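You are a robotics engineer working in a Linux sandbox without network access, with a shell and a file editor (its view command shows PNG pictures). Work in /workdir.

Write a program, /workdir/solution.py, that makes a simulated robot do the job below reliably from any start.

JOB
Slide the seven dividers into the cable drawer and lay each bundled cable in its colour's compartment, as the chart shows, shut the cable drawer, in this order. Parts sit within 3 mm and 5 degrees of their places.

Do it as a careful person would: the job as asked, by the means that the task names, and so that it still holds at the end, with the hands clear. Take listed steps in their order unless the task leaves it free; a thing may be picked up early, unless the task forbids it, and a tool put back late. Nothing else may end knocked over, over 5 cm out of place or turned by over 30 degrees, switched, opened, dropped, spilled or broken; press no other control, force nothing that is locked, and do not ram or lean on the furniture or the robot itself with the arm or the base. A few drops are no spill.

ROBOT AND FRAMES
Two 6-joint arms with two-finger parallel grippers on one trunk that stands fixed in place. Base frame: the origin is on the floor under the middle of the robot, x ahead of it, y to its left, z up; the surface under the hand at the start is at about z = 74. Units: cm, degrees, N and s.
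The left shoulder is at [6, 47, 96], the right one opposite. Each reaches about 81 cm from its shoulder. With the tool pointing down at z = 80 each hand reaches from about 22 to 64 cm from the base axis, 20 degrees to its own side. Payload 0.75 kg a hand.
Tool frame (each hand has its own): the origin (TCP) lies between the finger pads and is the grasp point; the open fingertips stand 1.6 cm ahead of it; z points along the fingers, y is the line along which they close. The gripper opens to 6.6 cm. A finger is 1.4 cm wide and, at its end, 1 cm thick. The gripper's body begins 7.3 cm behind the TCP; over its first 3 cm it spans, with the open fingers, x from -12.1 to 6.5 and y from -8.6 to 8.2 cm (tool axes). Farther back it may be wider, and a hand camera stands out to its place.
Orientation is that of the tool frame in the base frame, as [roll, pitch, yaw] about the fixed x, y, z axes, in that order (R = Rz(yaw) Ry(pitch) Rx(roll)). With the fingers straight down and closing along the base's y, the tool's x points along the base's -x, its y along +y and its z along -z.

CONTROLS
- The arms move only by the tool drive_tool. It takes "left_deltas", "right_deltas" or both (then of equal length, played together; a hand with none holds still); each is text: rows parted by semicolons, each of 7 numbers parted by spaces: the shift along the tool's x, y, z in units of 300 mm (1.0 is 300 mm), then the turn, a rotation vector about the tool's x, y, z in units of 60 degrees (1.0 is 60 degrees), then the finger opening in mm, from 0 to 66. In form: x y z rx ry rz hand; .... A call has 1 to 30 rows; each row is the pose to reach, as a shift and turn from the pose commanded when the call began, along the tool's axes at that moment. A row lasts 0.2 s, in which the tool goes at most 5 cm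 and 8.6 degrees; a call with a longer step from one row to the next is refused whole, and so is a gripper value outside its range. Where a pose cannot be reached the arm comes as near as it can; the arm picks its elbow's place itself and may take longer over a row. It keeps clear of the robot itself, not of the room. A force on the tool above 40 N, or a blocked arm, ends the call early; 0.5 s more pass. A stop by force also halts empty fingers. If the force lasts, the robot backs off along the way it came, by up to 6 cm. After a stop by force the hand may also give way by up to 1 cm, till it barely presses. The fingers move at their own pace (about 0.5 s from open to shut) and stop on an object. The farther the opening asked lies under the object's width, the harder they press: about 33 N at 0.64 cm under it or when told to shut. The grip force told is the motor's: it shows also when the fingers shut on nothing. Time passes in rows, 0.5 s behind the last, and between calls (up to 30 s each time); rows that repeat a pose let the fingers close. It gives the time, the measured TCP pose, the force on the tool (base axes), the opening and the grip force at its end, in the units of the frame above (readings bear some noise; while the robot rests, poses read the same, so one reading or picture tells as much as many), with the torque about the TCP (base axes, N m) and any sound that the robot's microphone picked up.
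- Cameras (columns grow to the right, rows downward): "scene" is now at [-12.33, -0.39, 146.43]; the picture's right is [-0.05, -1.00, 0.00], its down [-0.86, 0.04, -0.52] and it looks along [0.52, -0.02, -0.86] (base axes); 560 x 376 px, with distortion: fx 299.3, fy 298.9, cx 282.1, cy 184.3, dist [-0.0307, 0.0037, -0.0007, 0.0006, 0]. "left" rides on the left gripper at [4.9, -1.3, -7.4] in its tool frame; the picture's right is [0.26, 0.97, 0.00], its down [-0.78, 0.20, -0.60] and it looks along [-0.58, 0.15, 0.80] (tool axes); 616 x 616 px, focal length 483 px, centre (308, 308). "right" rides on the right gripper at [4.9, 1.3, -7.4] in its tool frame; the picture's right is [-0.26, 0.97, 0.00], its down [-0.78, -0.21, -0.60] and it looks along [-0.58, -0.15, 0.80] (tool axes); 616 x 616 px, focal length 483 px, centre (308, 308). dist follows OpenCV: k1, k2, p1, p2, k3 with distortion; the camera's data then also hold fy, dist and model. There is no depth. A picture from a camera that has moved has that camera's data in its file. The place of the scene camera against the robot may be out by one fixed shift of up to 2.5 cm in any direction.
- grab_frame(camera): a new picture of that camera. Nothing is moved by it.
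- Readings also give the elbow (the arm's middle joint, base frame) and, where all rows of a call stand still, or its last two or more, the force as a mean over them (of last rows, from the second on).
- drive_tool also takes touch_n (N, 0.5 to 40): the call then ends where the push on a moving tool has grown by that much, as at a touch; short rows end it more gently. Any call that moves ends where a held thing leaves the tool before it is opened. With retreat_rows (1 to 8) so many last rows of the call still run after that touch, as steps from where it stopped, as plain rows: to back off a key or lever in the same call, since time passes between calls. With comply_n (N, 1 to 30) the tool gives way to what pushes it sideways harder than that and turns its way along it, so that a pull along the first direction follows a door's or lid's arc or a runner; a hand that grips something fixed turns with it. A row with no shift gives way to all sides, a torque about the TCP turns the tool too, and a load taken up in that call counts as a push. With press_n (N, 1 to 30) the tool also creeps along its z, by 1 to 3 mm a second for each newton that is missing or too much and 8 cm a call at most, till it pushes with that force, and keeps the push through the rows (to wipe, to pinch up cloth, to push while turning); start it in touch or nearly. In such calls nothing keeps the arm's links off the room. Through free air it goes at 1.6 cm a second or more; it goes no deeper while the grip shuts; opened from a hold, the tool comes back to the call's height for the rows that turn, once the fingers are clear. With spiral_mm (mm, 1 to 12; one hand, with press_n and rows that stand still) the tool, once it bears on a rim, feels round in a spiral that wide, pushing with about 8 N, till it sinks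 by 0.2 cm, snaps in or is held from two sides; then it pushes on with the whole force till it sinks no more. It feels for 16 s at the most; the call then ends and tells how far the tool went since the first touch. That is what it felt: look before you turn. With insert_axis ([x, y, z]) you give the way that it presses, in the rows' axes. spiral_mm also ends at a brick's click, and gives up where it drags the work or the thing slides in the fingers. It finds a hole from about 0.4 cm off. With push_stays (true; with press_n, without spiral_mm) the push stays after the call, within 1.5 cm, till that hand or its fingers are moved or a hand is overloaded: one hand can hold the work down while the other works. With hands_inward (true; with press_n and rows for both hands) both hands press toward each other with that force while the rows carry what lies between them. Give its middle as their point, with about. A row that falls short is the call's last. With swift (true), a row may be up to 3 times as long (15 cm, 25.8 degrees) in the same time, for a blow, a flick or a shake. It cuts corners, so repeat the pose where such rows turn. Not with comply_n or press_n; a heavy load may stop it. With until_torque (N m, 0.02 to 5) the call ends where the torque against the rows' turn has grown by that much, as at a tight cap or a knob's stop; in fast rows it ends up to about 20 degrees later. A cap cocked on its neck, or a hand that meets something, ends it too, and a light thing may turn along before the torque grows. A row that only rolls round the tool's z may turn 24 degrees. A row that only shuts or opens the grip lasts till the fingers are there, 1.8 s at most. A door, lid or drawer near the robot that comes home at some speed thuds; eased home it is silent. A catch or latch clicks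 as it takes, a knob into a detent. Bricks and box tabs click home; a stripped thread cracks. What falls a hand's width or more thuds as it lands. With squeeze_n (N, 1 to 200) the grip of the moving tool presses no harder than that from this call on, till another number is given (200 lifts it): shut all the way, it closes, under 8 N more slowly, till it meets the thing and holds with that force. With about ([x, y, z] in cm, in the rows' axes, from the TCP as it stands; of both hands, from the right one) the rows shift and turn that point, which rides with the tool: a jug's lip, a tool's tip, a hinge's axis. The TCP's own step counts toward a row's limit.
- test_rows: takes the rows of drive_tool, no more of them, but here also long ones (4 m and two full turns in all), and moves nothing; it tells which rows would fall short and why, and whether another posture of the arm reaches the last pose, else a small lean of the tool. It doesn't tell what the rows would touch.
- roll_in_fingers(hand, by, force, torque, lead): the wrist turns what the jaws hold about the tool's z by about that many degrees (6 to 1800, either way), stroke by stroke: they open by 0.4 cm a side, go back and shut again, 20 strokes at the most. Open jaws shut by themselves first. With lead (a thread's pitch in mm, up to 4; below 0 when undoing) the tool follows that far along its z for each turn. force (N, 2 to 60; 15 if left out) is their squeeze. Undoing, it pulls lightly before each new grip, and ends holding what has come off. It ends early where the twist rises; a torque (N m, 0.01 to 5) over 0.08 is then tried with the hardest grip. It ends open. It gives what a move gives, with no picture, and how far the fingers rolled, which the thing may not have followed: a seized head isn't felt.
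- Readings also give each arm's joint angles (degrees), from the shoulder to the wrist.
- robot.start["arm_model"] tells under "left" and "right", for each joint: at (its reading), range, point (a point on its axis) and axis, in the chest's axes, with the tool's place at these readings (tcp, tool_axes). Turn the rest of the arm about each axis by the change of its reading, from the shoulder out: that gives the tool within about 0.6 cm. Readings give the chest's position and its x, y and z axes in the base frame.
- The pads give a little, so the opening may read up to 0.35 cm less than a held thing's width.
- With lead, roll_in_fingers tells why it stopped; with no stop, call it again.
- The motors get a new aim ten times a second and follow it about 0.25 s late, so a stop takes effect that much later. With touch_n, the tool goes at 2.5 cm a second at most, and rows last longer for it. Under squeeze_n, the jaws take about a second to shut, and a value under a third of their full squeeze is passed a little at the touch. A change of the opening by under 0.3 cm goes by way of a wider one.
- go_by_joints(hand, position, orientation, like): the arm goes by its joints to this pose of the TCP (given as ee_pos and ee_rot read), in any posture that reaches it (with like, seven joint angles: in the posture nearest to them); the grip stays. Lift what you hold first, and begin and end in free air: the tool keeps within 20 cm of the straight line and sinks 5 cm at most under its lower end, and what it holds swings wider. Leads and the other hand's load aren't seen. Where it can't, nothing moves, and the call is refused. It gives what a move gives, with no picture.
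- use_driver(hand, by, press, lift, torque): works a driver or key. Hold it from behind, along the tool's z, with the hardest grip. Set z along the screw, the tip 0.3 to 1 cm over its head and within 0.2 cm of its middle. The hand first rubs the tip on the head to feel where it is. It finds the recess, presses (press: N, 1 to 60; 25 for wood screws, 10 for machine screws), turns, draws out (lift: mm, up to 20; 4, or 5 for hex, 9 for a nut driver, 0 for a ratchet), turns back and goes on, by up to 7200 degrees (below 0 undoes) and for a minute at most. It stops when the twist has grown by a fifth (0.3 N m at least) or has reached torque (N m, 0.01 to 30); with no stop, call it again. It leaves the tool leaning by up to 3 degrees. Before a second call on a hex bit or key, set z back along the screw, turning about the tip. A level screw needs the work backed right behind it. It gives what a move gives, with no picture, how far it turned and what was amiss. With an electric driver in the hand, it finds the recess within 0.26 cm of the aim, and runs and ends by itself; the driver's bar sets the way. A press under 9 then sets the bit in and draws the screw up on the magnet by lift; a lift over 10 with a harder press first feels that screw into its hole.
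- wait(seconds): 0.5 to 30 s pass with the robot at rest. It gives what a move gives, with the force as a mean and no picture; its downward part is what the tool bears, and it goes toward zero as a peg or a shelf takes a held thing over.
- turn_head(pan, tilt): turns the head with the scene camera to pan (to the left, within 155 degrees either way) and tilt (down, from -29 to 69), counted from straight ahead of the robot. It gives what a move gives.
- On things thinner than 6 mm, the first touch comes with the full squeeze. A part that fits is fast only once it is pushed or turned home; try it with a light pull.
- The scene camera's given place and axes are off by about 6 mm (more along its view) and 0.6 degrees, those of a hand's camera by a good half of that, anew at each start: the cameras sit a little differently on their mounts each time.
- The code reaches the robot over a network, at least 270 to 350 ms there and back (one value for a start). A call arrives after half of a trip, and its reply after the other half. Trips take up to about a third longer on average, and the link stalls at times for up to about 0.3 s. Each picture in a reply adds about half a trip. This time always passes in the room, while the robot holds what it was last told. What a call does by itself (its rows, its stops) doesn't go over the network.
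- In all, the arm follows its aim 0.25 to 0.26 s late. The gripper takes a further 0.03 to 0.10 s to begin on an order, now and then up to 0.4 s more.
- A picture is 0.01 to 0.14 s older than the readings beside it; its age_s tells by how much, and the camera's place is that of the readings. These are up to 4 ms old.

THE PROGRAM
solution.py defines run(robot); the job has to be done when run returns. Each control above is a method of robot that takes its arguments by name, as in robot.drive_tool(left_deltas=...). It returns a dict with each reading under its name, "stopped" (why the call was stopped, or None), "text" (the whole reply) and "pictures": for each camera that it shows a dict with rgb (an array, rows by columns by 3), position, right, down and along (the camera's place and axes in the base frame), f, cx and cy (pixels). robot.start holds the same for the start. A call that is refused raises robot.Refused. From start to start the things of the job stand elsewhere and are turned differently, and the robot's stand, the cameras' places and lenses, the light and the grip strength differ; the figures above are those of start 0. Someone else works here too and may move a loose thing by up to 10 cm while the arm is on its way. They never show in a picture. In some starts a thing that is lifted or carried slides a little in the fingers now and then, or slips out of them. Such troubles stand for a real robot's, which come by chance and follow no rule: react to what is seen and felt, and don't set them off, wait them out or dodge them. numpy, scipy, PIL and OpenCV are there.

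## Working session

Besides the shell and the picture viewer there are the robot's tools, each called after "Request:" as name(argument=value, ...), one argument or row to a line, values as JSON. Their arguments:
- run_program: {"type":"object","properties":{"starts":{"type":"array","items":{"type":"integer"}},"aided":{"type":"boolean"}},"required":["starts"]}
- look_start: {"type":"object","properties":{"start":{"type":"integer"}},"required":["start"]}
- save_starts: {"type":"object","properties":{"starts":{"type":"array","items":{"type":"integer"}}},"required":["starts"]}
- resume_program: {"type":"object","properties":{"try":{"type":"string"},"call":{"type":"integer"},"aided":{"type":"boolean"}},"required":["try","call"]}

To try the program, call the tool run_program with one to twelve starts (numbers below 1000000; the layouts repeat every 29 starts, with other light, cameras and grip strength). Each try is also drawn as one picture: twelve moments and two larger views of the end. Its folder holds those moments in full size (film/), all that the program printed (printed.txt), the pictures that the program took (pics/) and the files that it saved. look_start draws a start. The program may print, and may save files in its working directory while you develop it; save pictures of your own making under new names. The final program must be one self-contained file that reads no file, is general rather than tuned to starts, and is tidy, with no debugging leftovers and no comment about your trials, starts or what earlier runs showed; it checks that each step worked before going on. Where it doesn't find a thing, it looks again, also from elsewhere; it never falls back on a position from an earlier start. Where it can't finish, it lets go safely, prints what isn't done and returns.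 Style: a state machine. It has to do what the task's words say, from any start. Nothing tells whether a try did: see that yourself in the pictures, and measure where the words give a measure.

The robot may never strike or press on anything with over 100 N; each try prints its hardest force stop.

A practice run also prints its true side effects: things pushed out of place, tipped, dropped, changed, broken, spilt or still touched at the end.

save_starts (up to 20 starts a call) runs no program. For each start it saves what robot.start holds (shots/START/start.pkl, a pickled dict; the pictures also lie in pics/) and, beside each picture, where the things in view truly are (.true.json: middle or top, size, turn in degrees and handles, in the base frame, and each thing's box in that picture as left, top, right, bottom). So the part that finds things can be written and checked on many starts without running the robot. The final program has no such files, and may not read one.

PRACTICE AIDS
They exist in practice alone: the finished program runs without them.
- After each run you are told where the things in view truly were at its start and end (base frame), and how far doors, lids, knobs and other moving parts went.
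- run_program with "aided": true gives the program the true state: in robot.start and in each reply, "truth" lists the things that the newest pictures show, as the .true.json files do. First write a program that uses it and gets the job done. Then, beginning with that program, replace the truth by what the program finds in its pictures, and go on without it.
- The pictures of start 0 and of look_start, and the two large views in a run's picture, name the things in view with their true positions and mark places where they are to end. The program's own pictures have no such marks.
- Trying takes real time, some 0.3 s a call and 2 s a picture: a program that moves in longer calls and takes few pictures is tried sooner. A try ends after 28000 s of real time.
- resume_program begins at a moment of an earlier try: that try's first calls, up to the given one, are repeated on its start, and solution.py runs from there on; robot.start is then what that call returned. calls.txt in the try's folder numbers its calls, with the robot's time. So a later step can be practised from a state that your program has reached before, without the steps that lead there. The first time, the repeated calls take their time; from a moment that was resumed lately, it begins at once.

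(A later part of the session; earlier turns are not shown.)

```bash
cd /workdir && sed -n 318,410p src/j_job.py; cat src/a_head.py src/c_z_room.py
```

```text
        self.stray_waits = True
        raise Setback('a divider is missing')

    def take_stray(self):
        """Take hold of the stray divider; if the fingers find no room round it, empty the rack or move the drawer first."""
        self.refresh_room()
        self.way = self.room.way_out(apply(self.stray, box_points(DIVIDER_BOX, 1.0)), ('stray', 'table', 'rack', *COLOURS))
        faced, arms = [self.stray @ flip for flip in FLIPS], self.nearest_arms(self.stray)
        plan = None if self.way is None else self.pick_plan(self.divider_plans(faced, arms, COLOURS, self.way))
        if plan is None:
            self.stray_waits = True
            if self.slots:
                return self.choose
            if self.stray[0, 3] < self.drawer[0, 3] + PANEL_X + 3:
                self.slide(0.0 if self.depth > 4 else 8.0)
            raise Setback('the fingers find no room round the dropped divider')
        log('  stray grip', plan[0].side, to_vector(plan[2]), width_in(plan[2]), self.way.ravel())  #dbg
        self.engage(plan[0])
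        take_divider(*plan)
        self.stray = None
        return self.lift_divider

    def carry_divider(self):
        """Take the held divider to an empty groove if the hand and its grip suit one, else pass it on.

        If that gets nowhere, put it down, to take it up afresh."""
        arm = self.arm
        self.tries += 1 if see_held_divider(arm, arm.look()) else 2
        if self.tries > 5:
            return self.put_aside
        for self.groove in self.empty_grooves() if suits_fitting(arm.held) else []:
            q = fitting_posture(arm, self.drawer, self.groove, arm.held, 40 - 3 * self.tries)
            if q is not None:
                self.engage(arm).travel(q)
                return self.fit_divider
        return self.hand_over

    def hand_over(self):
        """Hold the divider out across the middle; the other hand takes it by a free edge."""
        giver, taker = self.arm, self.other(self.arm)
        grip = next(self.fitting_grips(taker), PLAIN_GRIPS[0])
        for giving, place in handovers(giver, taker, grip, self.open_drawer[0, 3] - 21):
            q = giver.posture_for([giving, giving @ pose([0, 0, -7])], 1.5)
            if q is not None and taking_posture(taker, place, grip) is not None and side_view(taker, place) is not None:
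                break
        else:
            raise Setback('the hands cannot meet')
        faced = inverse(giver.held) @ inverse(giving) @ place
        log('  pass', giver.side, place[:3, 3], eul(place), q)  #dbg
        giver.travel(q)
        see_held_divider(giver, giver.look())
        giver.move(place @ inverse(giver.held @ faced))
        divider = giver.pose @ giver.held @ faced
        self.room.put('given', divider, [DIVIDER_BOX])
        self.room.put('hand', giver.pose, hand_solids(giver.gap))
        self.arm = taker
        taker.travel(side_view(taker, divider), OPEN)
        divider = sight_divider(taker, divider, WIDE_SEARCH, [1, 1, 1, 2, 2, 2])
        self.room.put('given', divider, [DIVIDER_BOX])
        take_divider(taker, divider, grip, taking_posture(taker, divider, grip))
        self.arm = giver
        giver.let_go(giver.gap + 1.5)
        giver.move(giver.pose @ pose([0, 0, -3]), giver.pose @ pose([0, 0, -7]))
        self.room.put('hand', taker.pose, hand_solids(taker.gap))
        self.engage(taker)
        self.room.remove('hand')
        self.room.remove('given')
        return self.carry_divider

    def fit_divider(self):
        self.sight_open_drawer(self.arm.look())
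        Insertion(self.arm, self.drawer, self.groove, self.filled).run()
        return self.leave_divider

    def leave_divider(self):
        arm = self.arm
        self.last_seen = arm.pose @ arm.held
        arm.let_go(2.0)
        self.room.put('dividers', self.drawer, divider_solids(self.filled + [self.groove]))
        arm.move(arm.pose @ pose([0, 0, -1.5]), shifted(arm.pose, [-2, 0, 5]), touching=True)
        return self.check_divider

    def look_into_drawer(self, y, height=11):
        """A picture by the working hand from above the drawer's front, about this far to the left in it."""
        arm = self.arm
        views = (self.drawer @ pose([-7 - k / 2, y + arm.sign * k / 2, height], attitude(-arm.sign * k, lean))
                 for k in range(0, 20, 2) for lean in (20, 30))
        arm.travel(next((q for q in (arm.posture_for([T], 2, gap=OPEN) for T in views) if q is not None), None), OPEN)
        return arm.look()

    def check_divider(self):
        """See that the divider stands on the floor in its groove; if two views show it high, press it home."""
        arm, groove, high = self.arm, self.groove, []
"""Fit seven dividers into the cable drawer, sort eight cables into it and shut it.

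Lengths are in cm and angles in degrees; poses are 4x4 matrices.  A hand's pose is that of the
point midway between its fingertips, with the tool's axes.
"""
import collections
import copy
import itertools
import math

import cv2
import numpy as np
from scipy.optimize import least_squares, linear_sum_assignment
from scipy.spatial.transform import Rotation


# ------------------------------------------------------------------ geometry

def turn(axis, angle):
    c, s = math.cos(math.radians(angle)), math.sin(math.radians(angle))
    return np.array({'x': [[1, 0, 0], [0, c, -s], [0, s, c]],
                     'y': [[c, 0, s], [0, 1, 0], [-s, 0, c]],
                     'z': [[c, -s, 0], [s, c, 0], [0, 0, 1]]}[axis])


def pose(position=(0, 0, 0), rotation=None):
    T = np.eye(4)
    T[:3, 3] = position
    if rotation is not None:
        T[:3, :3] = rotation
    return T


def inverse(T):
    return pose(-T[:3, :3].T @ T[:3, 3], T[:3, :3].T)


def apply(T, points):
    return np.asarray(points, float) @ T[:3, :3].T + T[:3, 3]


def to_vector(T):
    """Shift and rotation vector of a pose."""
    return np.r_[T[:3, 3], Rotation.from_matrix(T[:3, :3]).as_rotvec(degrees=True)]


def from_vector(v):
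    return pose(v[:3], Rotation.from_rotvec(np.array(v[3:]), degrees=True).as_matrix())


def shifted(T, by):
    return pose(by) @ T


def blend(A, B, part):
    return A @ from_vector(part * to_vector(inverse(A) @ B))


def wrap(angle, period=360.0):
    return (angle + period / 2) % period - period / 2


def heading(v):
    return math.degrees(math.atan2(v[1], v[0]))


def level(T, z):
    """The upright pose at height z that lies under this one."""
    return pose([*T[:2, 3], z], turn('z', heading(T[:3, 0])))


def attitude(yaw=0.0, lean=0.0, roll=0.0):
    """Fingers down, then leant so that they point ahead, rolled to the left, and yawed."""
    return turn('z', yaw) @ turn('x', roll) @ turn('y', 180 - lean)


# ------------------------------------------------------------------ keeping clear

HAND_BODY = [box(-3.5, 3.5, -8.6, 8.6, -13, -8.9), box(3, 6.5, -3.5, 3.5, -13, -8.9),
             box(-12.1, -3, -3.5, 3.5, -16, -9.5), box(-3.5, 3.5, -3.5, 3.5, -24, -13)]
LINK_RADIUS = 4.0
TABLE = box(-100, 200, -200, 200, 0, TABLE_Z)
STAND = [box(-40, 17.9, -70, 70, 0, 83)] + [box(-2, 13, y - 7, y + 7, 0, z + 2) for _, y, z in SHOULDERS.values()]


def box_points(solid, spacing):
    """Points along the edges of a box."""
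    axes = [np.linspace(low, high, 2 + int((high - low) / spacing)) for low, high in solid.T]
    points = np.stack(np.meshgrid(*axes), -1).reshape(-1, 3)
    return points[((points == solid[0]) | (points == solid[1])).sum(1) >= 2]


def hand_points(gap):
    ridges = np.array([[FINGER[a], FINGER[b]] for a, b in ((0, 5), (1, 6), (2, 4), (3, 7))])
    finger = np.concatenate([ridges[:, 0] + part * (ridges[:, 1] - ridges[:, 0]) for part in np.arange(0, 1.5, 0.125)])
    return np.concatenate([finger_points(finger, side, gap) for side in (-1, 1)] + [BODY_POINTS])


def hand_solids(gap):
    return HAND_BODY + [box(-0.5 - 0.37 * back, 0.5 + 0.24 * back, side * gap / 2, side * (gap / 2 + 0.25 + 0.42 * back),
                            -back, 1.5 - back) for side in (-1, 1) for back in np.arange(1.5, 9.1, 1.5)]


BODY_POINTS = np.concatenate([box_points(solid, 2.5) for solid in HAND_BODY])


class Room:
    """What the arms keep clear of: named groups of boxes."""

    def __init__(self):
        self.groups = {}

    def put(self, name, T, boxes):
        self.groups[name] = [(inverse(T @ pose(solid.mean(0))), (solid[1] - solid[0]) / 2) for solid in boxes]

    def remove(self, name):
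        self.groups.pop(name, None)

    def clearance(self, points, ignore=()):
        """The least distance from the points (last but one axis) to anything; negative inside it."""
        least = np.full(points.shape[:-2], 20.0)
        low, high = points.reshape(-1, 3).min(0), points.reshape(-1, 3).max(0)
        for frame, half in (solid for name, group in self.groups.items() if name not in ignore for solid in group):
            if (np.abs(apply(frame, (low + high) / 2)) - half - np.abs(frame[:3, :3]) @ (high - low) / 2).max() < 8:
                beyond = np.abs(apply(frame, points)) - half
                distance = np.sqrt(np.square(np.maximum(beyond, 0)).sum(-1)) + np.minimum(beyond.max(-1), 0)
                least = np.minimum(least, distance.min(-1))
        return least

    def way_out(self, outline, ignore):
        """The shifts that lift a thing clear, if need be from under the drawer's handle or front; or None."""
        needed = min(0.6, self.clearance(outline, ignore) - 0.35)
        for back, low, drift in itertools.product(range(0, 13, 2), (1.4, 0.2), (1, 0)):
            way = np.array([[0, 0, 0], [0, 0, low], [-back, 0, low], [-back - drift, 0, 4.6], [-back - drift, 0, 8]])
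            swept = np.linspace(way[:-1], way[1:], 8).reshape(-1, 1, 3)
            if self.clearance(outline + swept, ignore).min() > needed:
                return way[1:-1]
        return None
```

```bash
cd /workdir && cat src/g_arm.py; cat src/c_shapes.py
```

```text
# ------------------------------------------------------------------ the arms

OPEN, SHUT = 6.6, 0.0
TCP = pose([0, 0, -TCP_TO_TIP])
TIP_OFFSET = pose([0.4, 0, -0.1])
NOTHING = np.zeros((0, 3))
STRETCHED = 27
MOST_BIAS = np.array([0.6, 1.8, 1.3, 0.8, 0.8, 0.8])


class Setback(Exception):
    """A step did not work as meant; the state machine decides what to do about it."""


class Arm:
    """One arm.  Its poses are in the world frame, once it has been calibrated against the drawer."""

    def __init__(self, robot, side, room):
        self.robot, self.side, self.room, self.sign = robot, side, room, 1 if side == 'left' else -1
        self.take(robot.start)
        first = robot.start.get('pictures', {}).get(side) or robot.grab_frame(camera=side)['pictures'][side]
        self.read_mount = inverse(forward(side, self.joints)) @ Picture(first).camera
        self.mount = inverse(TIP_OFFSET) @ self.read_mount
        self.offsets, self.shift, self.table_tone = np.zeros(6), np.zeros(3), USUAL_TABLE
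        self.aim, self.adrift = forward(side, self.joints), False
        self.sense, self.bias = np.zeros(6), np.zeros((2, 6))
        self.opening, self.load, self.held, self.stopped = OPEN, NOTHING, None, None
        self.random = np.random.default_rng(0)

    def take(self, reply):
        """Note the readings of a reply."""
        self.gap = reply[f'{self.side}_finger_gap']
        self.force = np.array(reply[f'{self.side}_force'])
        self.joints = np.delete(reply[f'{self.side}_joint angles'], 2) * JOINT_SIGNS[self.side]
        rotation = Rotation.from_euler('xyz', reply[f'{self.side}_ee_rot'], degrees=True).as_matrix()
        self.read = pose(reply[f'{self.side}_ee_pos'], rotation) @ inverse(TCP)
        self.refine_joints(self.read)

    def refine_joints(self, read):
        finer = nearest_posture(self.side, read, self.joints)
        if finer is not None and np.abs(finer - self.joints).max() < 2:
            self.joints = finer

    def pose_at(self, q):
        return shifted(forward(self.side, q + self.offsets), self.shift) @ TIP_OFFSET

    @property
    def pose(self):
        return self.pose_at(self.joints)

    def postures(self, T):
        found = postures(self.side, shifted(T @ inverse(TIP_OFFSET), -self.shift))
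        return [q - self.offsets for q in found if in_range(q - self.offsets)]

    def look(self, fingers=(-1, 1)):
        picture = Picture(self.robot.grab_frame(camera=self.side)['pictures'][self.side])
        self.refine_joints(picture.camera @ inverse(self.read_mount))
        picture.joints, picture.camera, picture.table = self.joints, self.pose @ self.mount, self.table_tone
        picture.mask_fingers(self.mount, self.gap, fingers)
        return picture

    def calibrate(self, sightings):
        """Fit the joints' zero errors and the shoulder's place to (joint angles, true camera pose) pairs.

        Returns the distance that is left for each pair."""
        def errors(x):
            self.offsets, self.shift = x[:6], x[6:]
            return np.array([to_vector(inverse(self.pose_at(q)) @ camera @ inverse(self.mount)) for q, camera in sightings])

        def misfit(x):
            return np.r_[(errors(x) / np.repeat([0.15, 0.3], 3)).ravel(), x / [1.2, 0.7, 0.7, 4, 4, 4, 2, 2, 1]]

        return np.linalg.norm(errors(least_squares(misfit, np.zeros(9), loss='soft_l1').x)[:, :3], axis=1)

    # Planning

    def next_posture(self, T, q, leeway):
        """The posture next to q for this pose; given leeway, or with the wrist nearly straight, one that comes close."""
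        exact = min(self.postures(T), key=lambda other: np.abs(other - q).sum(), default=None)
        if exact is not None and np.abs(exact - q).max() < 15:
            return exact
        if abs(q[4]) > 25 and not leeway:
            return None

        def misfit(other):
            return np.r_[to_vector(inverse(T) @ self.pose_at(other)) * np.repeat([10, 1], 3), 0.1 * (other - q)]

        near = least_squares(misfit, np.clip(q, JOINT_LOW, JOINT_HIGH), bounds=(JOINT_LOW, JOINT_HIGH), xtol=1e-4).x
        return near if np.abs(misfit(near)[:6]).max() < 3 + leeway else None

    def line(self, start, goals, step=2.0, leeway=0):
        """Postures along straight lines through the goals, or None if the arm cannot follow them."""
        path, T = [start], self.pose_at(start)
        for goal in goals:
            v = to_vector(inverse(T) @ goal)
            count = int(np.ceil(max(np.linalg.norm(v[:3]) / step, np.linalg.norm(v[3:]) / 5, 0.1)))
            for k in range(1, count + 1):
                path.append(self.next_posture(blend(T, goal, k / count), path[-1], leeway))
                if path[-1] is None:
                    return None
            T = goal
        return path[1:]

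    def sweep(self, corners):
        """Postures along straight lines in joint space, near enough to each other to be rows of a call."""
        path = [corners[0]]
        for start, end in zip(corners, corners[1:]):
            count = 1 + int(np.abs(end - start).max() / 7)
            while True:
                leg = np.linspace(start, end, count + 1)
                poses = [forward(self.side, q) @ TCP for q in leg]
                steps = np.array([to_vector(inverse(A) @ B) for A, B in zip(poses, poses[1:])]).reshape(-1, 2, 3)
                excess = (np.linalg.norm(steps, axis=2) / [3.6, 6.8]).max()
                if excess <= 1:
                    break
                count = 1 + int(count * excess)
            path += list(leg[1:])
        return path[1:]

    def clearance(self, path, gap=None, load=None, ignore=()):
        """For each posture, the room that is left around the arm, the hand and what it carries."""
        hand = np.concatenate([hand_points(self.gap if gap is None else gap), self.load if load is None else load])
        joints = np.array([elbow_and_wrist(self.side, q) for q in path]) + self.shift
        forearm = joints[:, :1] + np.linspace(0, 1, 8)[:, None] * (joints[:, 1:] - joints[:, :1])
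        return np.minimum(self.room.clearance(np.array([apply(self.pose_at(q), hand) for q in path]), ignore),
                          self.room.clearance(forearm, ignore) - LINK_RADIUS)

    def posture_for(self, goals, margin=0.0, elbow=STRETCHED, **shape):
        """The handiest posture at the first goal from which the arm gets through the others, or None."""
        for q in sorted(self.postures(goals[0]), key=lambda q: abs(q[3]) + 0.3 * abs(q[5])):
            path = self.line(q, goals)
            if path and min(p[2] for p in path) > elbow and self.clearance(path, **shape).min() > margin:
                return q
        return None

    def strain(self, T):
        """How near this pose brings the arm to being stretched, folded, twisted or straight in the wrist."""
        return min((max(0, 35 - abs(q[4])) / 8 + max(0, 55 - q[2], q[2] - 135) / 15 + abs(q[3]) / 90 + abs(q[5]) / 180
                    for q in self.postures(T)), default=np.inf)

    def viewpoint(self, target, attitudes, distance=24.0):
        """A posture, in the first of the attitudes that is free, with the target in sight clear of the fingers."""
        for R in attitudes:
            q = self.posture_for([pose(target - R @ apply(self.mount, np.array([0, -0.25, 1]) * distance), R)], 2.0, gap=OPEN)
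            if q is not None:
                return q
        return None

    def raised(self, q, height):
        """The posture that holds the hand higher by this much; if that twists the wrist, one that raises the wrist."""
        lifted = sorted(self.postures(shifted(self.pose_at(q), [0, 0, height])), key=lambda other: np.abs(other - q).max())
        if not lifted:
            return q + [0, -height, 0, 0, 0, 0]
        return lifted[0] if np.abs(lifted[0] - q).max() < 45 else np.r_[lifted[0][:3], q[3:]]

    def detours(self, start, goal, tries):
        """Lists of postures to go by, the plainest first."""
        yield []
        for height in (4, 7, 12):
            up, over, down = (self.raised(q, height) for q in (start, (start + goal) / 2, goal))
            yield from ([over], [up], [down], [up, down])
        up, down = self.raised(start, 4), self.raised(goal, 4)
        for spread in np.linspace(0.3, 1.5, tries):
            middle = (start + goal) / 2 + [0, -8, 0, 0, 0, 0] + self.random.normal(0, [15, 15, 15, 25, 25, 25]) * spread
            middle = np.clip(middle, JOINT_LOW + 1, JOINT_HIGH - 1)
            yield [up, middle, down] if self.random.random() < 0.6 else [middle]

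    def keeps_clear(self, path, margin, slope):
        """Whether a path keeps this margin, which narrows with this slope to the room that there is at its ends."""
        steps = np.diff([forward(self.side, q)[:3, 3] for q in path], axis=0)
        gone, room = np.r_[0, np.linalg.norm(steps, axis=1).cumsum()], self.clearance(path)
        narrowed = np.minimum(room[0] + slope * gone, room[-1] + slope * (gone[-1] - gone)) - 0.25
        return (room > np.minimum(margin, narrowed)).all()

    def free_paths(self, goal):
        """Paths to this posture, those with the widest margin first."""
        for margin, slope, tries in ((3.0, 0.4, 20), (1.8, 0.2, 60), (0.7, 0.03, 150)):
            for vias in self.detours(self.joints, goal, tries):
                rows = np.array([self.joints, *self.sweep([self.joints, *vias, goal])])
                finer = np.r_[np.linspace(rows[:-1], rows[1:], 3, endpoint=False, axis=1).reshape(-1, 6), [goal]]
                if all(map(in_range, vias)) and all(self.keeps_clear(path, margin, slope) for path in (rows, finer)):
                    log('    route', margin, len(vias), len(rows), self.clearance(rows[[0, -1]])) if margin < 3 else None  #dbg
                    yield list(rows[1:])

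    def swing(self, path):
        """How far a path swings the hand's load back towards the robot, or high above the table."""
        x, _, z = np.array([(self.pose_at(q) @ self.held)[:3, 3] for q in path]).T
        return max(0, min(x[0], x[-1], 33) - x.min() - 2) + max(0, z.max() - max(z[0], z[-1], 102) - 2) / 2

    def route(self, goal):
        """A free path to this posture; with a load, one that swings it as little as can be found."""
        options = []
        for path in itertools.islice(self.free_paths(goal), 20):
            options.append((0 if self.held is None else self.swing(path), path))
            if options[-1][0] == 0:
                break
        if not options:
            raise Setback(f'the {self.side} arm finds no free way')
        return min(options, key=lambda option: option[0])[1]

    # Moving

    def lag(self, q, sense):
        """How far gravity and friction leave each joint from its aim when it moves in this sense."""
        upper = UPPER_ARM * np.sin(np.radians(q[1] + ELBOW_OFFSET)) / 30
        weight = forward(self.side, q) @ [0, 0, -13, 1]
        fore = (weight[:3] - SHOULDERS[self.side]) @ turn('z', q[0])[:, 0] / 30 - upper
        load = 0.78 * upper + 0.57 * fore
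        wrist = [forward(self.side, q)[2, 2] - forward(self.side, q + np.eye(6)[j])[2, 2] for j in (3, 4)]
        sag = np.array([0, load, 0.37, 31 * wrist[0], 33 * wrist[1], 0])
        friction = np.array([0.15, 0.36 + 0.38 * abs(load), 0.36, 0.1, 0.13, 0.07])
        return sag - sense * friction + self.bias[(sense > 0).astype(int), range(6)]

    def drive(self, aims, opening=None, **options):
        """Send the aims as rows.  Returns whether they ran to their end."""
        self.opening = self.opening if opening is None else opening
        aims = subdivided([self.aim] + aims)
        for first in range(0, len(aims), 30):
            batch = aims[first:first + 30]
            rows = [to_vector(inverse(self.aim @ TCP) @ T @ TCP) / np.repeat([30, 60], 3) for T in batch]
            text = ';'.join(' '.join(f'{x:.6f}' for x in row) + f' {10 * self.opening:.1f}' for row in rows)
            reply = self.robot.drive_tool(**{f'{self.side}_deltas': text}, **options)
            self.take(reply)
            self.stopped = reply['stopped']
            finished = not self.stopped and 'out of reach' not in reply['text']
            self.aim, self.adrift = (batch[-1], self.adrift) if finished else (self.read, True)
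            if self.held is not None and (self.gap < 0.1 or 'left the tool' in str(self.stopped)):
                raise Setback(f'the {self.side} hand lost what it held')
            if not finished:
                return False
        return True

    def anchor(self):
        """Give the arm its aim outright.  Rows count from the last aim, which a call that ends early leaves in doubt."""
        T, self.adrift = self.aim @ TCP, False
        angles = Rotation.from_matrix(T[:3, :3]).as_euler('xyz', degrees=True)
        like = np.insert(self.joints * JOINT_SIGNS[self.side], 2, 0)
        try:
            self.take(self.robot.go_by_joints(hand=self.side, position=T[:3, 3].tolist(), orientation=angles.tolist(),
                                              like=like.tolist()))
        except self.robot.Refused:
            self.adrift = True
        log('   anchored', self.robot.n, self.adrift, self.joints - np.delete(like, 2) * JOINT_SIGNS[self.side])  #dbg

    def follow(self, path, opening=None, touching=False, **options):
        """Drive through the postures, allowing for the joints' lag."""
        aims, turning = [], self.joints
        start = self.joints  #dbg
        for q in path:
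            moving = np.abs(q - turning) > [0.05, 0.1, 0.1, 0.15, 0.15, 0.15]
            self.sense, turning = np.where(moving, np.sign(q - turning), self.sense), np.where(moving, q, turning)
            aims.append(forward(self.side, q - self.lag(q, self.sense)))
        finished = self.drive(aims + aims[-1:], opening, **options)
        dump('follow', self.side, np.array(path), start, self.joints, self.sense, self.bias.copy(), touching, finished, np.array([q - self.lag(q, self.sense) for q in path[-1:]]))  #dbg
        error = self.joints - path[-1]
        if finished and not touching and (path[-1][2] > 45 or abs(error[2]) < 2.5):
            self.bias[(self.sense > 0).astype(int), range(6)] += np.clip(error, -0.6, 0.6) * np.repeat([0.6, 0.25], 3)
            self.bias = np.clip(self.bias, -MOST_BIAS, MOST_BIAS)
        return finished

    def move(self, *goals, step=2.0, touching=False, **options):
        """Go in straight lines through the goals; only a move that is meant to touch may end early."""
        path = self.line(self.joints, goals, step, leeway=4)
        if path is None:
            raise Setback(f'the {self.side} arm cannot get there')
        if not self.follow(path, touching=touching, **options) and not touching:
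            raise Setback(f'the {self.side} arm was stopped')

    def settle(self, goal, within=0.2, tries=3):
        """Correct until the fingertips are within this distance of the goal."""
        for _ in range(tries):
            if np.linalg.norm(self.pose[:3, 3] - goal[:3, 3]) > within:
                self.move(goal)

    def gain_room(self):
        """In a tight place, go up a little if that gives more room."""
        path = self.line(self.joints, [shifted(self.pose, [0, 0, 3])], 1.0) or []
        room = self.clearance([self.joints, *path])
        if room[0] < 1.5 and room.min() > room[0] - 0.2 and room[-1] > room[0] + 0.4:
            self.follow(path, touching=True)

    def travel(self, q, opening=None):
        """Go through free air to this posture."""
        if q is None:
            raise Setback(f'the {self.side} arm cannot get there')
        self.gain_room()
        for _ in range(2):
            finished = self.follow(self.route(q) + [q], opening)
            if finished and (np.abs(self.joints - q) < [5, 6, 10, 30, 8, 30]).all():
                if self.adrift and q[2] > 55 and abs(q[4]) > 25:
                    self.anchor()
                return
            log('   travel off', self.joints, q)  #dbg
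            if self.stopped:
                break
        raise Setback(f'the {self.side} arm was held up on its way')

    def rise(self, height):
        """Go straight up, as far towards this height as the arm can."""
        for part in (1, 0.6, 0.3):
            path = self.line(self.joints, [shifted(self.pose, [0, 0, part * height])], 1.0)
            if path:
                self.follow(path, touching=True)
                return

    def park(self):
        """Stand by the arm's own shoulder, clear of the other arm and of the head's view."""
        T = pose([22, 45 * self.sign, 104], attitude())
        if np.linalg.norm(self.pose[:3, 3] - T[:3, 3]) > 6:
            self.travel(self.posture_for([T], load=NOTHING))

    def grip(self, opening, **options):
        self.drive([self.aim] * 3, opening, **options)

    def hold(self, held, solid):
        """Note that a thing of this shape sits in the hand with this pose."""
        self.held, self.load = from_vector(to_vector(held)), apply(held, box_points(solid, 2.5))

    def let_go(self, opening):
        self.held, self.load = None, NOTHING
        self.grip(opening)


def subdivided(poses):
    """The poses after the first, with more put in wherever a step is too long for one row."""
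    rows = []
    for A, B in zip(poses, poses[1:]):
        step = to_vector(inverse(A @ TCP) @ B @ TCP)
        count = 1 + int(max(np.linalg.norm(step[:3]) / 4.8, np.linalg.norm(step[3:]) / 8.3))
        rows += [blend(A, B, k / count) for k in range(1, count + 1)]
    return rows


# ------------------------------------------------------------------ shapes of the things

COLOURS = ('white', 'grey', 'black', 'blue', 'green', 'yellow', 'pink', 'red')
TABLE_Z = 74.0

# The drawer's frame: origin in the middle of its floor, x towards its back.
FLOOR_Z = 75.8
PITCH = 6.0
HALF_INSIDE, BLOCK_X, BLOCK_TOP, WALL_TOP, GROOVE = 7.53, 7.0, 3.6, 4.0, 0.46
PANEL_X, PANEL_Y, PANEL_FOOT, PANEL_TOP = -9.09, 24.96, -0.78, 5.42
SIDE_IN, SIDE_OUT, BACK_OUT = 23.81, 24.78, 8.27
CABINET_X, CABINET_Y, CABINET_OPENING, CABINET_TOP = 7.95, 26.75, 5.8, 7.35
LABEL_WIDTH, LABEL_HEIGHT, LABEL_X, LABEL_Z = 3.63, 1.83, 6.95, 2.235

# A divider's frame: origin in its middle, x along it, z up.
DIVIDER = np.array([14.9, 0.4, 4.0])
DIVIDER_BOX = np.array([-DIVIDER / 2, DIVIDER / 2])


def compartment_y(index):
    return (3.5 - index) * PITCH


def groove_y(index):
    return (3 - index) * PITCH


def box(x0, x1, y0, y1, z0, z1):
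    return np.sort([[x0, y0, z0], [x1, y1, z1]], axis=0)


def divider_solids(grooves):
    return [box(-HALF_INSIDE, HALF_INSIDE, groove_y(k) - 0.25, groove_y(k) + 0.25, 0, DIVIDER[2]) for k in grooves]


def label_corners(index):
    corners = np.array([[0, 1, 1], [0, -1, 1], [0, -1, -1], [0, 1, -1]]) * [0, LABEL_WIDTH / 2, LABEL_HEIGHT / 2]
    return corners + [LABEL_X, compartment_y(index), LABEL_Z]


LABEL_RIMS = np.array([(c[k - 1], c[k]) for c in map(label_corners, range(len(COLOURS))) for k in range(4)])
GROOVE_RIMS = np.array([[[BLOCK_X, groove_y(k) + side * GROOVE / 2, z] for z in (0.2, BLOCK_TOP - 0.2)]
                        for k in range(7) for side in (-1, 1)])


def drawer_shape():
    """The drawer's clearly visible edges and the solid boxes that may hide them."""
    edges, solids = list(LABEL_RIMS), []
    for index in range(len(COLOURS)):
        low, high = compartment_y(index) + np.array([-1, 1]) * (PITCH - GROOVE) / 2
        edges.append(([BLOCK_X, low, 0], [BLOCK_X, high, 0]))
        solids.append(box(BLOCK_X, HALF_INSIDE, low, high, 0, BLOCK_TOP))
    for s in (-1, 1):
        edges += [([-HALF_INSIDE, s * y, WALL_TOP], [BLOCK_X, s * y, WALL_TOP]) for y in (SIDE_IN, SIDE_OUT)]
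        edges.append(([-BLOCK_X, s * SIDE_IN, 0], [BLOCK_X, s * SIDE_IN, 0]))
        edges.append(([PANEL_X, s * PANEL_Y, PANEL_TOP], [-HALF_INSIDE, s * PANEL_Y, PANEL_TOP]))
        solids.append(box(-HALF_INSIDE, BACK_OUT, s * SIDE_IN, s * SIDE_OUT, -0.5, WALL_TOP))
    for x, z in ((BACK_OUT, WALL_TOP), (-HALF_INSIDE, PANEL_TOP), (PANEL_X, PANEL_FOOT)):
        edges.append(([x, -SIDE_IN, z], [x, SIDE_IN, z]))
    solids.append(FRONT_PANEL)
    solids.append(box(-HALF_INSIDE, BACK_OUT, -SIDE_IN, SIDE_IN, -0.5, 0))
    return np.array(edges, float), solids


FRONT_PANEL = box(PANEL_X, -HALF_INSIDE, -PANEL_Y, PANEL_Y, PANEL_FOOT, PANEL_TOP)
HANDLE = box(-13.1, PANEL_X, -6.5, 6.5, 3.0, 4.2)
CABINET = box(CABINET_X, CABINET_X + 20, -CABINET_Y, CABINET_Y, -2, CABINET_TOP)
CABINET_ROOF = box(CABINET_X, CABINET_X + 20, -CABINET_Y, CABINET_Y, CABINET_OPENING, CABINET_TOP)
CHART = box(CABINET_X + 1, CABINET_X + 20, -23, 23, 0, 42)
DRAWER_EDGES, DRAWER_SOLIDS = drawer_shape()
TRAVEL = 17.0


# The hand's frame: origin between the fingertips.  The finger on the +y side, at no opening:
FINGER = np.array([[0.52, 0, 0], [-0.52, 0, 0], [0.52, 0.25, 0], [-0.52, 0.25, 0], [1.7, 2.75, -6],
                   [1.9, 0.65, -6], [-2.7, 0.6, -6], [-2.7, 1.6, -6], [2.4, 2.9, -7.2], [2.4, 0.7, -7.2]])
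FINGER_OUTLINE = np.array([[[0.515, 0, 0], [-0.515, 0, 0]], [[0.515, 0, 0], [0.909, 0.914, -2]],
                           [[-0.515, 0, 0], [-1.229, 0.198, -2]]])


def finger_points(points, side, gap):
    return (np.asarray(points, float) + [0, gap / 2, 0]) * [1, side, 1]
```

```bash
cd /workdir && ls runs | tail -15; cat dev/lg.sh; cat dev/spy.py; ls dev; cat dev/x_slide.py
```

```text
038_start1071
038_start1077
038_start1089
038_start1094
038_start131
039_start1000
039_start1023
039_start1031
039_start1035
039_start1041
039_start1084
039_start1085
039_start1088
039_start1090
039_start1094
#!/bin/sh
# lg.sh run from to : condensed log
grep -v -E "^  (cable|neutrals|depth|chart|drawer|calibrated|track)|^  rack \[|^(choose|calibrate|survey|recover|leave_divider|lift_divider|carry_divider) |^    seat" /workdir/runs/$1/log.txt | sed -E 's/ +/ /g; s/\[ /[/g; s/ \]/]/g; s/array//g; s/drive_tool 0\] //; s/\(the readings.*//; s/; the commanded.*//' | cut -c1-${4:-170} | sed -n "$2,$3p"
import pickle, time
np.set_printoptions(precision=2,suppress=True,linewidth=190)
OUT=open('log.txt','w'); LOG=[]
def log(*a): print(*a,file=OUT,flush=True)
class Spy:
    def __init__(s,r): s.r=r; s.start=r.start; s.Refused=r.Refused; s.truth=r.start.get('truth'); s.D0=(things(s.truth or [],'cable drawer') or [{'centre':None}])[0]['centre']; s.n=0; s.t=0; s.grabs=0
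    def __getattr__(s,k):
        def f(**kw):
            o=getattr(s.r,k)(**kw); s.n+=1; s.t=o.get('time',s.t)
            if k=='grab_frame': s.truth=o.get('truth'); s.pic=o['pictures'][kw['camera']]; s.pic['index']=s.grabs; s.pic['truth']=s.truth; s.grabs+=1
            elif o.get('stopped') or 'reach' in o['text'] or 'ound' in o['text']: log('   !!',s.n,k,o.get('stopped'),[l for l in o['text'].split('\n') if 'reach' in l or 'ound' in l])
            return o
        return f
def things(t,name): return [x for x in (t if isinstance(t,list) else t['things']) if x['name']==name]
def eul(T): return Rotation.from_matrix(T[:3,:3]).as_euler('xyz',degrees=True)
def true_divider(arm,k):
    r=arm.robot
    if not r.truth or r.D0 is None: return None
    p=np.array([r.D0[0]+1.8,r.D0[1]+groove_y(k),FLOOR_Z+2]); c=things(r.truth,'divider')
    if not c: return None
    t=min(c,key=lambda x:np.linalg.norm(x['centre']-p)); return np.r_[t['centre']-p,t['yaw']%180-90,t['foot_top_z'][1]-t['foot_top_z'][0]-4]
DUMP=open('dump.pkl','wb')
class Ref:
    pass
def slim(x):
    if isinstance(x,list) and x and isinstance(x[0],Picture): return ('PICS',[slim(p) for p in x])
    if isinstance(x,Picture): return ('PIC',dict({k:v for k,v in x.__dict__.items() if k not in('rgb','free')},free=np.packbits(x.free),shape=x.free.shape))
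    if isinstance(x,np.ndarray) and x.ndim==3 and len(x)>200: return ('GRID',next((k for k,v in globals().items() if v is x),None))
    return x
def dump(tag,*a,**k): pickle.dump((tag,[slim(x) for x in a],{n:slim(x) for n,x in k.items()}),DUMP); DUMP.flush()
def dumped(name):
    f=globals()[name]
    def g(*a,**k): dump(name,*a,**k); return f(*a,**k)
    globals()[name]=g
for n_ in ('fit_divider','fit_drawer','fit_cable','fit_laid_cable','fit_rack','first_in_rack','track_drawer','find_stray_divider'):
    if n_ in globals(): dumped(n_)
_init=Picture.__init__
def _init2(s,d): _init(s,d); s.index=d.get('index'); s.truth=d.get('truth')
Picture.__init__=_init2
def true_offset(arm,G):
    c=things(arm.robot.truth or [],'divider')
    if not c: return None
    t=min(c,key=lambda x:np.linalg.norm(x['centre']-G[:3,3])); return np.r_[apply(inverse(G),t['centre']),wrap(t['yaw']+90-heading(G[:3,0]),180)]

JOB=[]
def to_true(): 
    j=JOB[0]; d=j.robot.D0; return pose([d[0]+1.8,d[1],FLOOR_Z])@inverse(j.open_drawer)
def true_cable(arm,G,colour):
    c=things(arm.robot.truth or [],'bundled cable')
    if not c or arm.robot.D0 is None: return None
    G=to_true()@G; t=min(c,key=lambda x:np.linalg.norm(x['centre']-G[:3,3])); return np.r_[apply(inverse(G),t['centre']),wrap(t['yaw']-heading(G[:3,0]),180),t['foot_top_z'][1]-t['foot_top_z'][0]]
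def true_laid(arm,colour): return true_cable(arm,JOB[0].compartment(colour),colour)
_to=true_offset
def true_offset(arm,G): return None if arm.robot.D0 is None else _to(arm,to_true()@G)
def true_stray(arm,G):
    c=things(arm.robot.truth or [],'divider')
    if not c or arm.robot.D0 is None: return None
    G=to_true()@G; t=min(c,key=lambda x:np.linalg.norm(x['centre']-G[:3,3])); return np.array(t['centre']),t['centre']-G[:3,3],t['yaw'],t['tilt'],t['foot_top_z']
def save_state(job):
    st={k:(job.arms.index(v) if isinstance(v,Arm) else v) for k,v in job.__dict__.items() if k not in('robot','room','arms','uncalibrated','gentle_grips')}
    pickle.dump((st,[{k:v for k,v in a.__dict__.items() if k not in('robot','room')} for a in job.arms],job.room.groups,job.robot.D0),open(f'state{job.robot.n}.pkl','wb'))
def load_state(job,blob):
    st,arms,job.room.groups,job.robot.D0=pickle.loads(blob); job.__dict__.update(st); job.uncalibrated=[]; job.arm=None if job.arm is None else job.arms[job.arm]
    for a,d in zip(job.arms,arms): a.__dict__.update(d)
def dev_setup(job): pass
def dev_run(job):
    import traceback
    JOB.append(job); dev_setup(job)
    try: job.run()
    except Exception: log(traceback.format_exc()); print(traceback.format_exc()[-400:])
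def note_bug(t):
    import traceback
    if not isinstance(t,Setback): log('BUG',traceback.format_exc()); print('BUG')
P.pkl
ba0.py
ba1.py
ba2.py
base.py
build.sh
c.png
cabs.py
crop.py
ed.py
fake.py
final.sh
fing.py
fits.pkl
head.sh
ims.pkl
ins.py
k.py
lab.py
lay.py
ld.py
lg.sh
lib0.py
m.png
m0.png
m12.png
m18.png
m2.py
m24.png
m6.png
mk.sh
mont.py
plot.py
r.png
reach.py
rect.py
sc.py
spy.py
st.py
st2.py
st3.py
sum.py
sw.py
t1.py
t_bk.py
t_bl.py
t_blk.py
t_cab.py
t_cal.py
t_chk.py
t_col.py
t_col2.py
t_div.py
t_dp.py
t_dr.py
t_dv.py
t_dv2.py
t_far.py
t_fing.py
t_fol.py
t_g.py
t_g2.py
t_head.py
t_ho.py
t_hv.py
t_k.py
t_lab.py
t_lag.py
t_lay.py
t_pl.py
t_rep.py
t_ro.py
t_rt.py
t_sc.py
t_sc0.py
t_sil.py
t_sl.py
t_st.py
t_sv.py
t_take.py
t_tone.py
t_tr.py
t_v.py
v.png
viz.py
x_cab.py
x_data.py
x_data2.py
x_drop.py
x_dropdata.py
x_ins.py
x_probe.py
x_push.py
x_rack.py
x_reach.py
x_sing.py
x_slide.py
def true_depth(arm):
    arm.look(); d=things(arm.robot.truth or [],'cable drawer')
    return None if not d else round(d[0]['centre'][0]-arm.robot.D0[0],2)
def slide(self, depth, mode):
    plan = sliding(self.nearest_arms(self.drawer), self.open_drawer, self.depth, depth)
    arm, q, start, end, retreat = plan
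    sense = np.sign(depth - self.depth)
    onward = sense * self.open_drawer[:3, 0]
    self.engage(arm).travel(q, SHUT)
    arm.move(start, step=1.0)
    log('SLIDE',self.depth,depth,mode,arm.side,arm.joints,arm.force)
    if abs(depth - self.depth) > 2:
        arm.move(shifted(end, -1.5 * onward), step=0.8, touching=True)
    log('  at',(arm.pose - end)[:3, 3] @ onward, arm.force,true_depth(arm))
    if mode==0:
        for beyond in np.arange(0,2.6,.5):
            arm.move(shifted(end, beyond * onward), step=0.2, touching=True)
            log('  felt', beyond, (arm.pose - end)[:3, 3], arm.force,true_depth(arm))
            if arm.stopped: break
    elif mode==1:
        arm.move(shifted(end, 3 * onward), step=0.15, touching=True, touch_n=10)
        log('  touched', (arm.pose - end)[:3, 3], arm.force,true_depth(arm),arm.stopped)
    else:
        arm.move(end, step=0.3, touching=True)
        log('  at',(arm.pose - end)[:3, 3] @ onward, arm.force,true_depth(arm))
    arm.move(shifted(arm.pose, retreat * [0.5, 0.5, 0]), shifted(arm.pose, retreat), step=1.0, touching=True)
    log('  after',true_depth(arm))
    self.depth=depth; self.refresh_room()
def choose(self):
    self.refresh_room()
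    for depth,mode in ((8,2),(0,1),(8,2),(0,0),(17,1 if self.open_drawer[1,3]>0 else 0)):
        slide(self,depth,mode)
    self.arm.park(); log('seen',depth_of(self.head_picture(*HEAD_POSES[0]), self.open_drawer))
Job.choose=choose
MOST_SETBACKS=1
```

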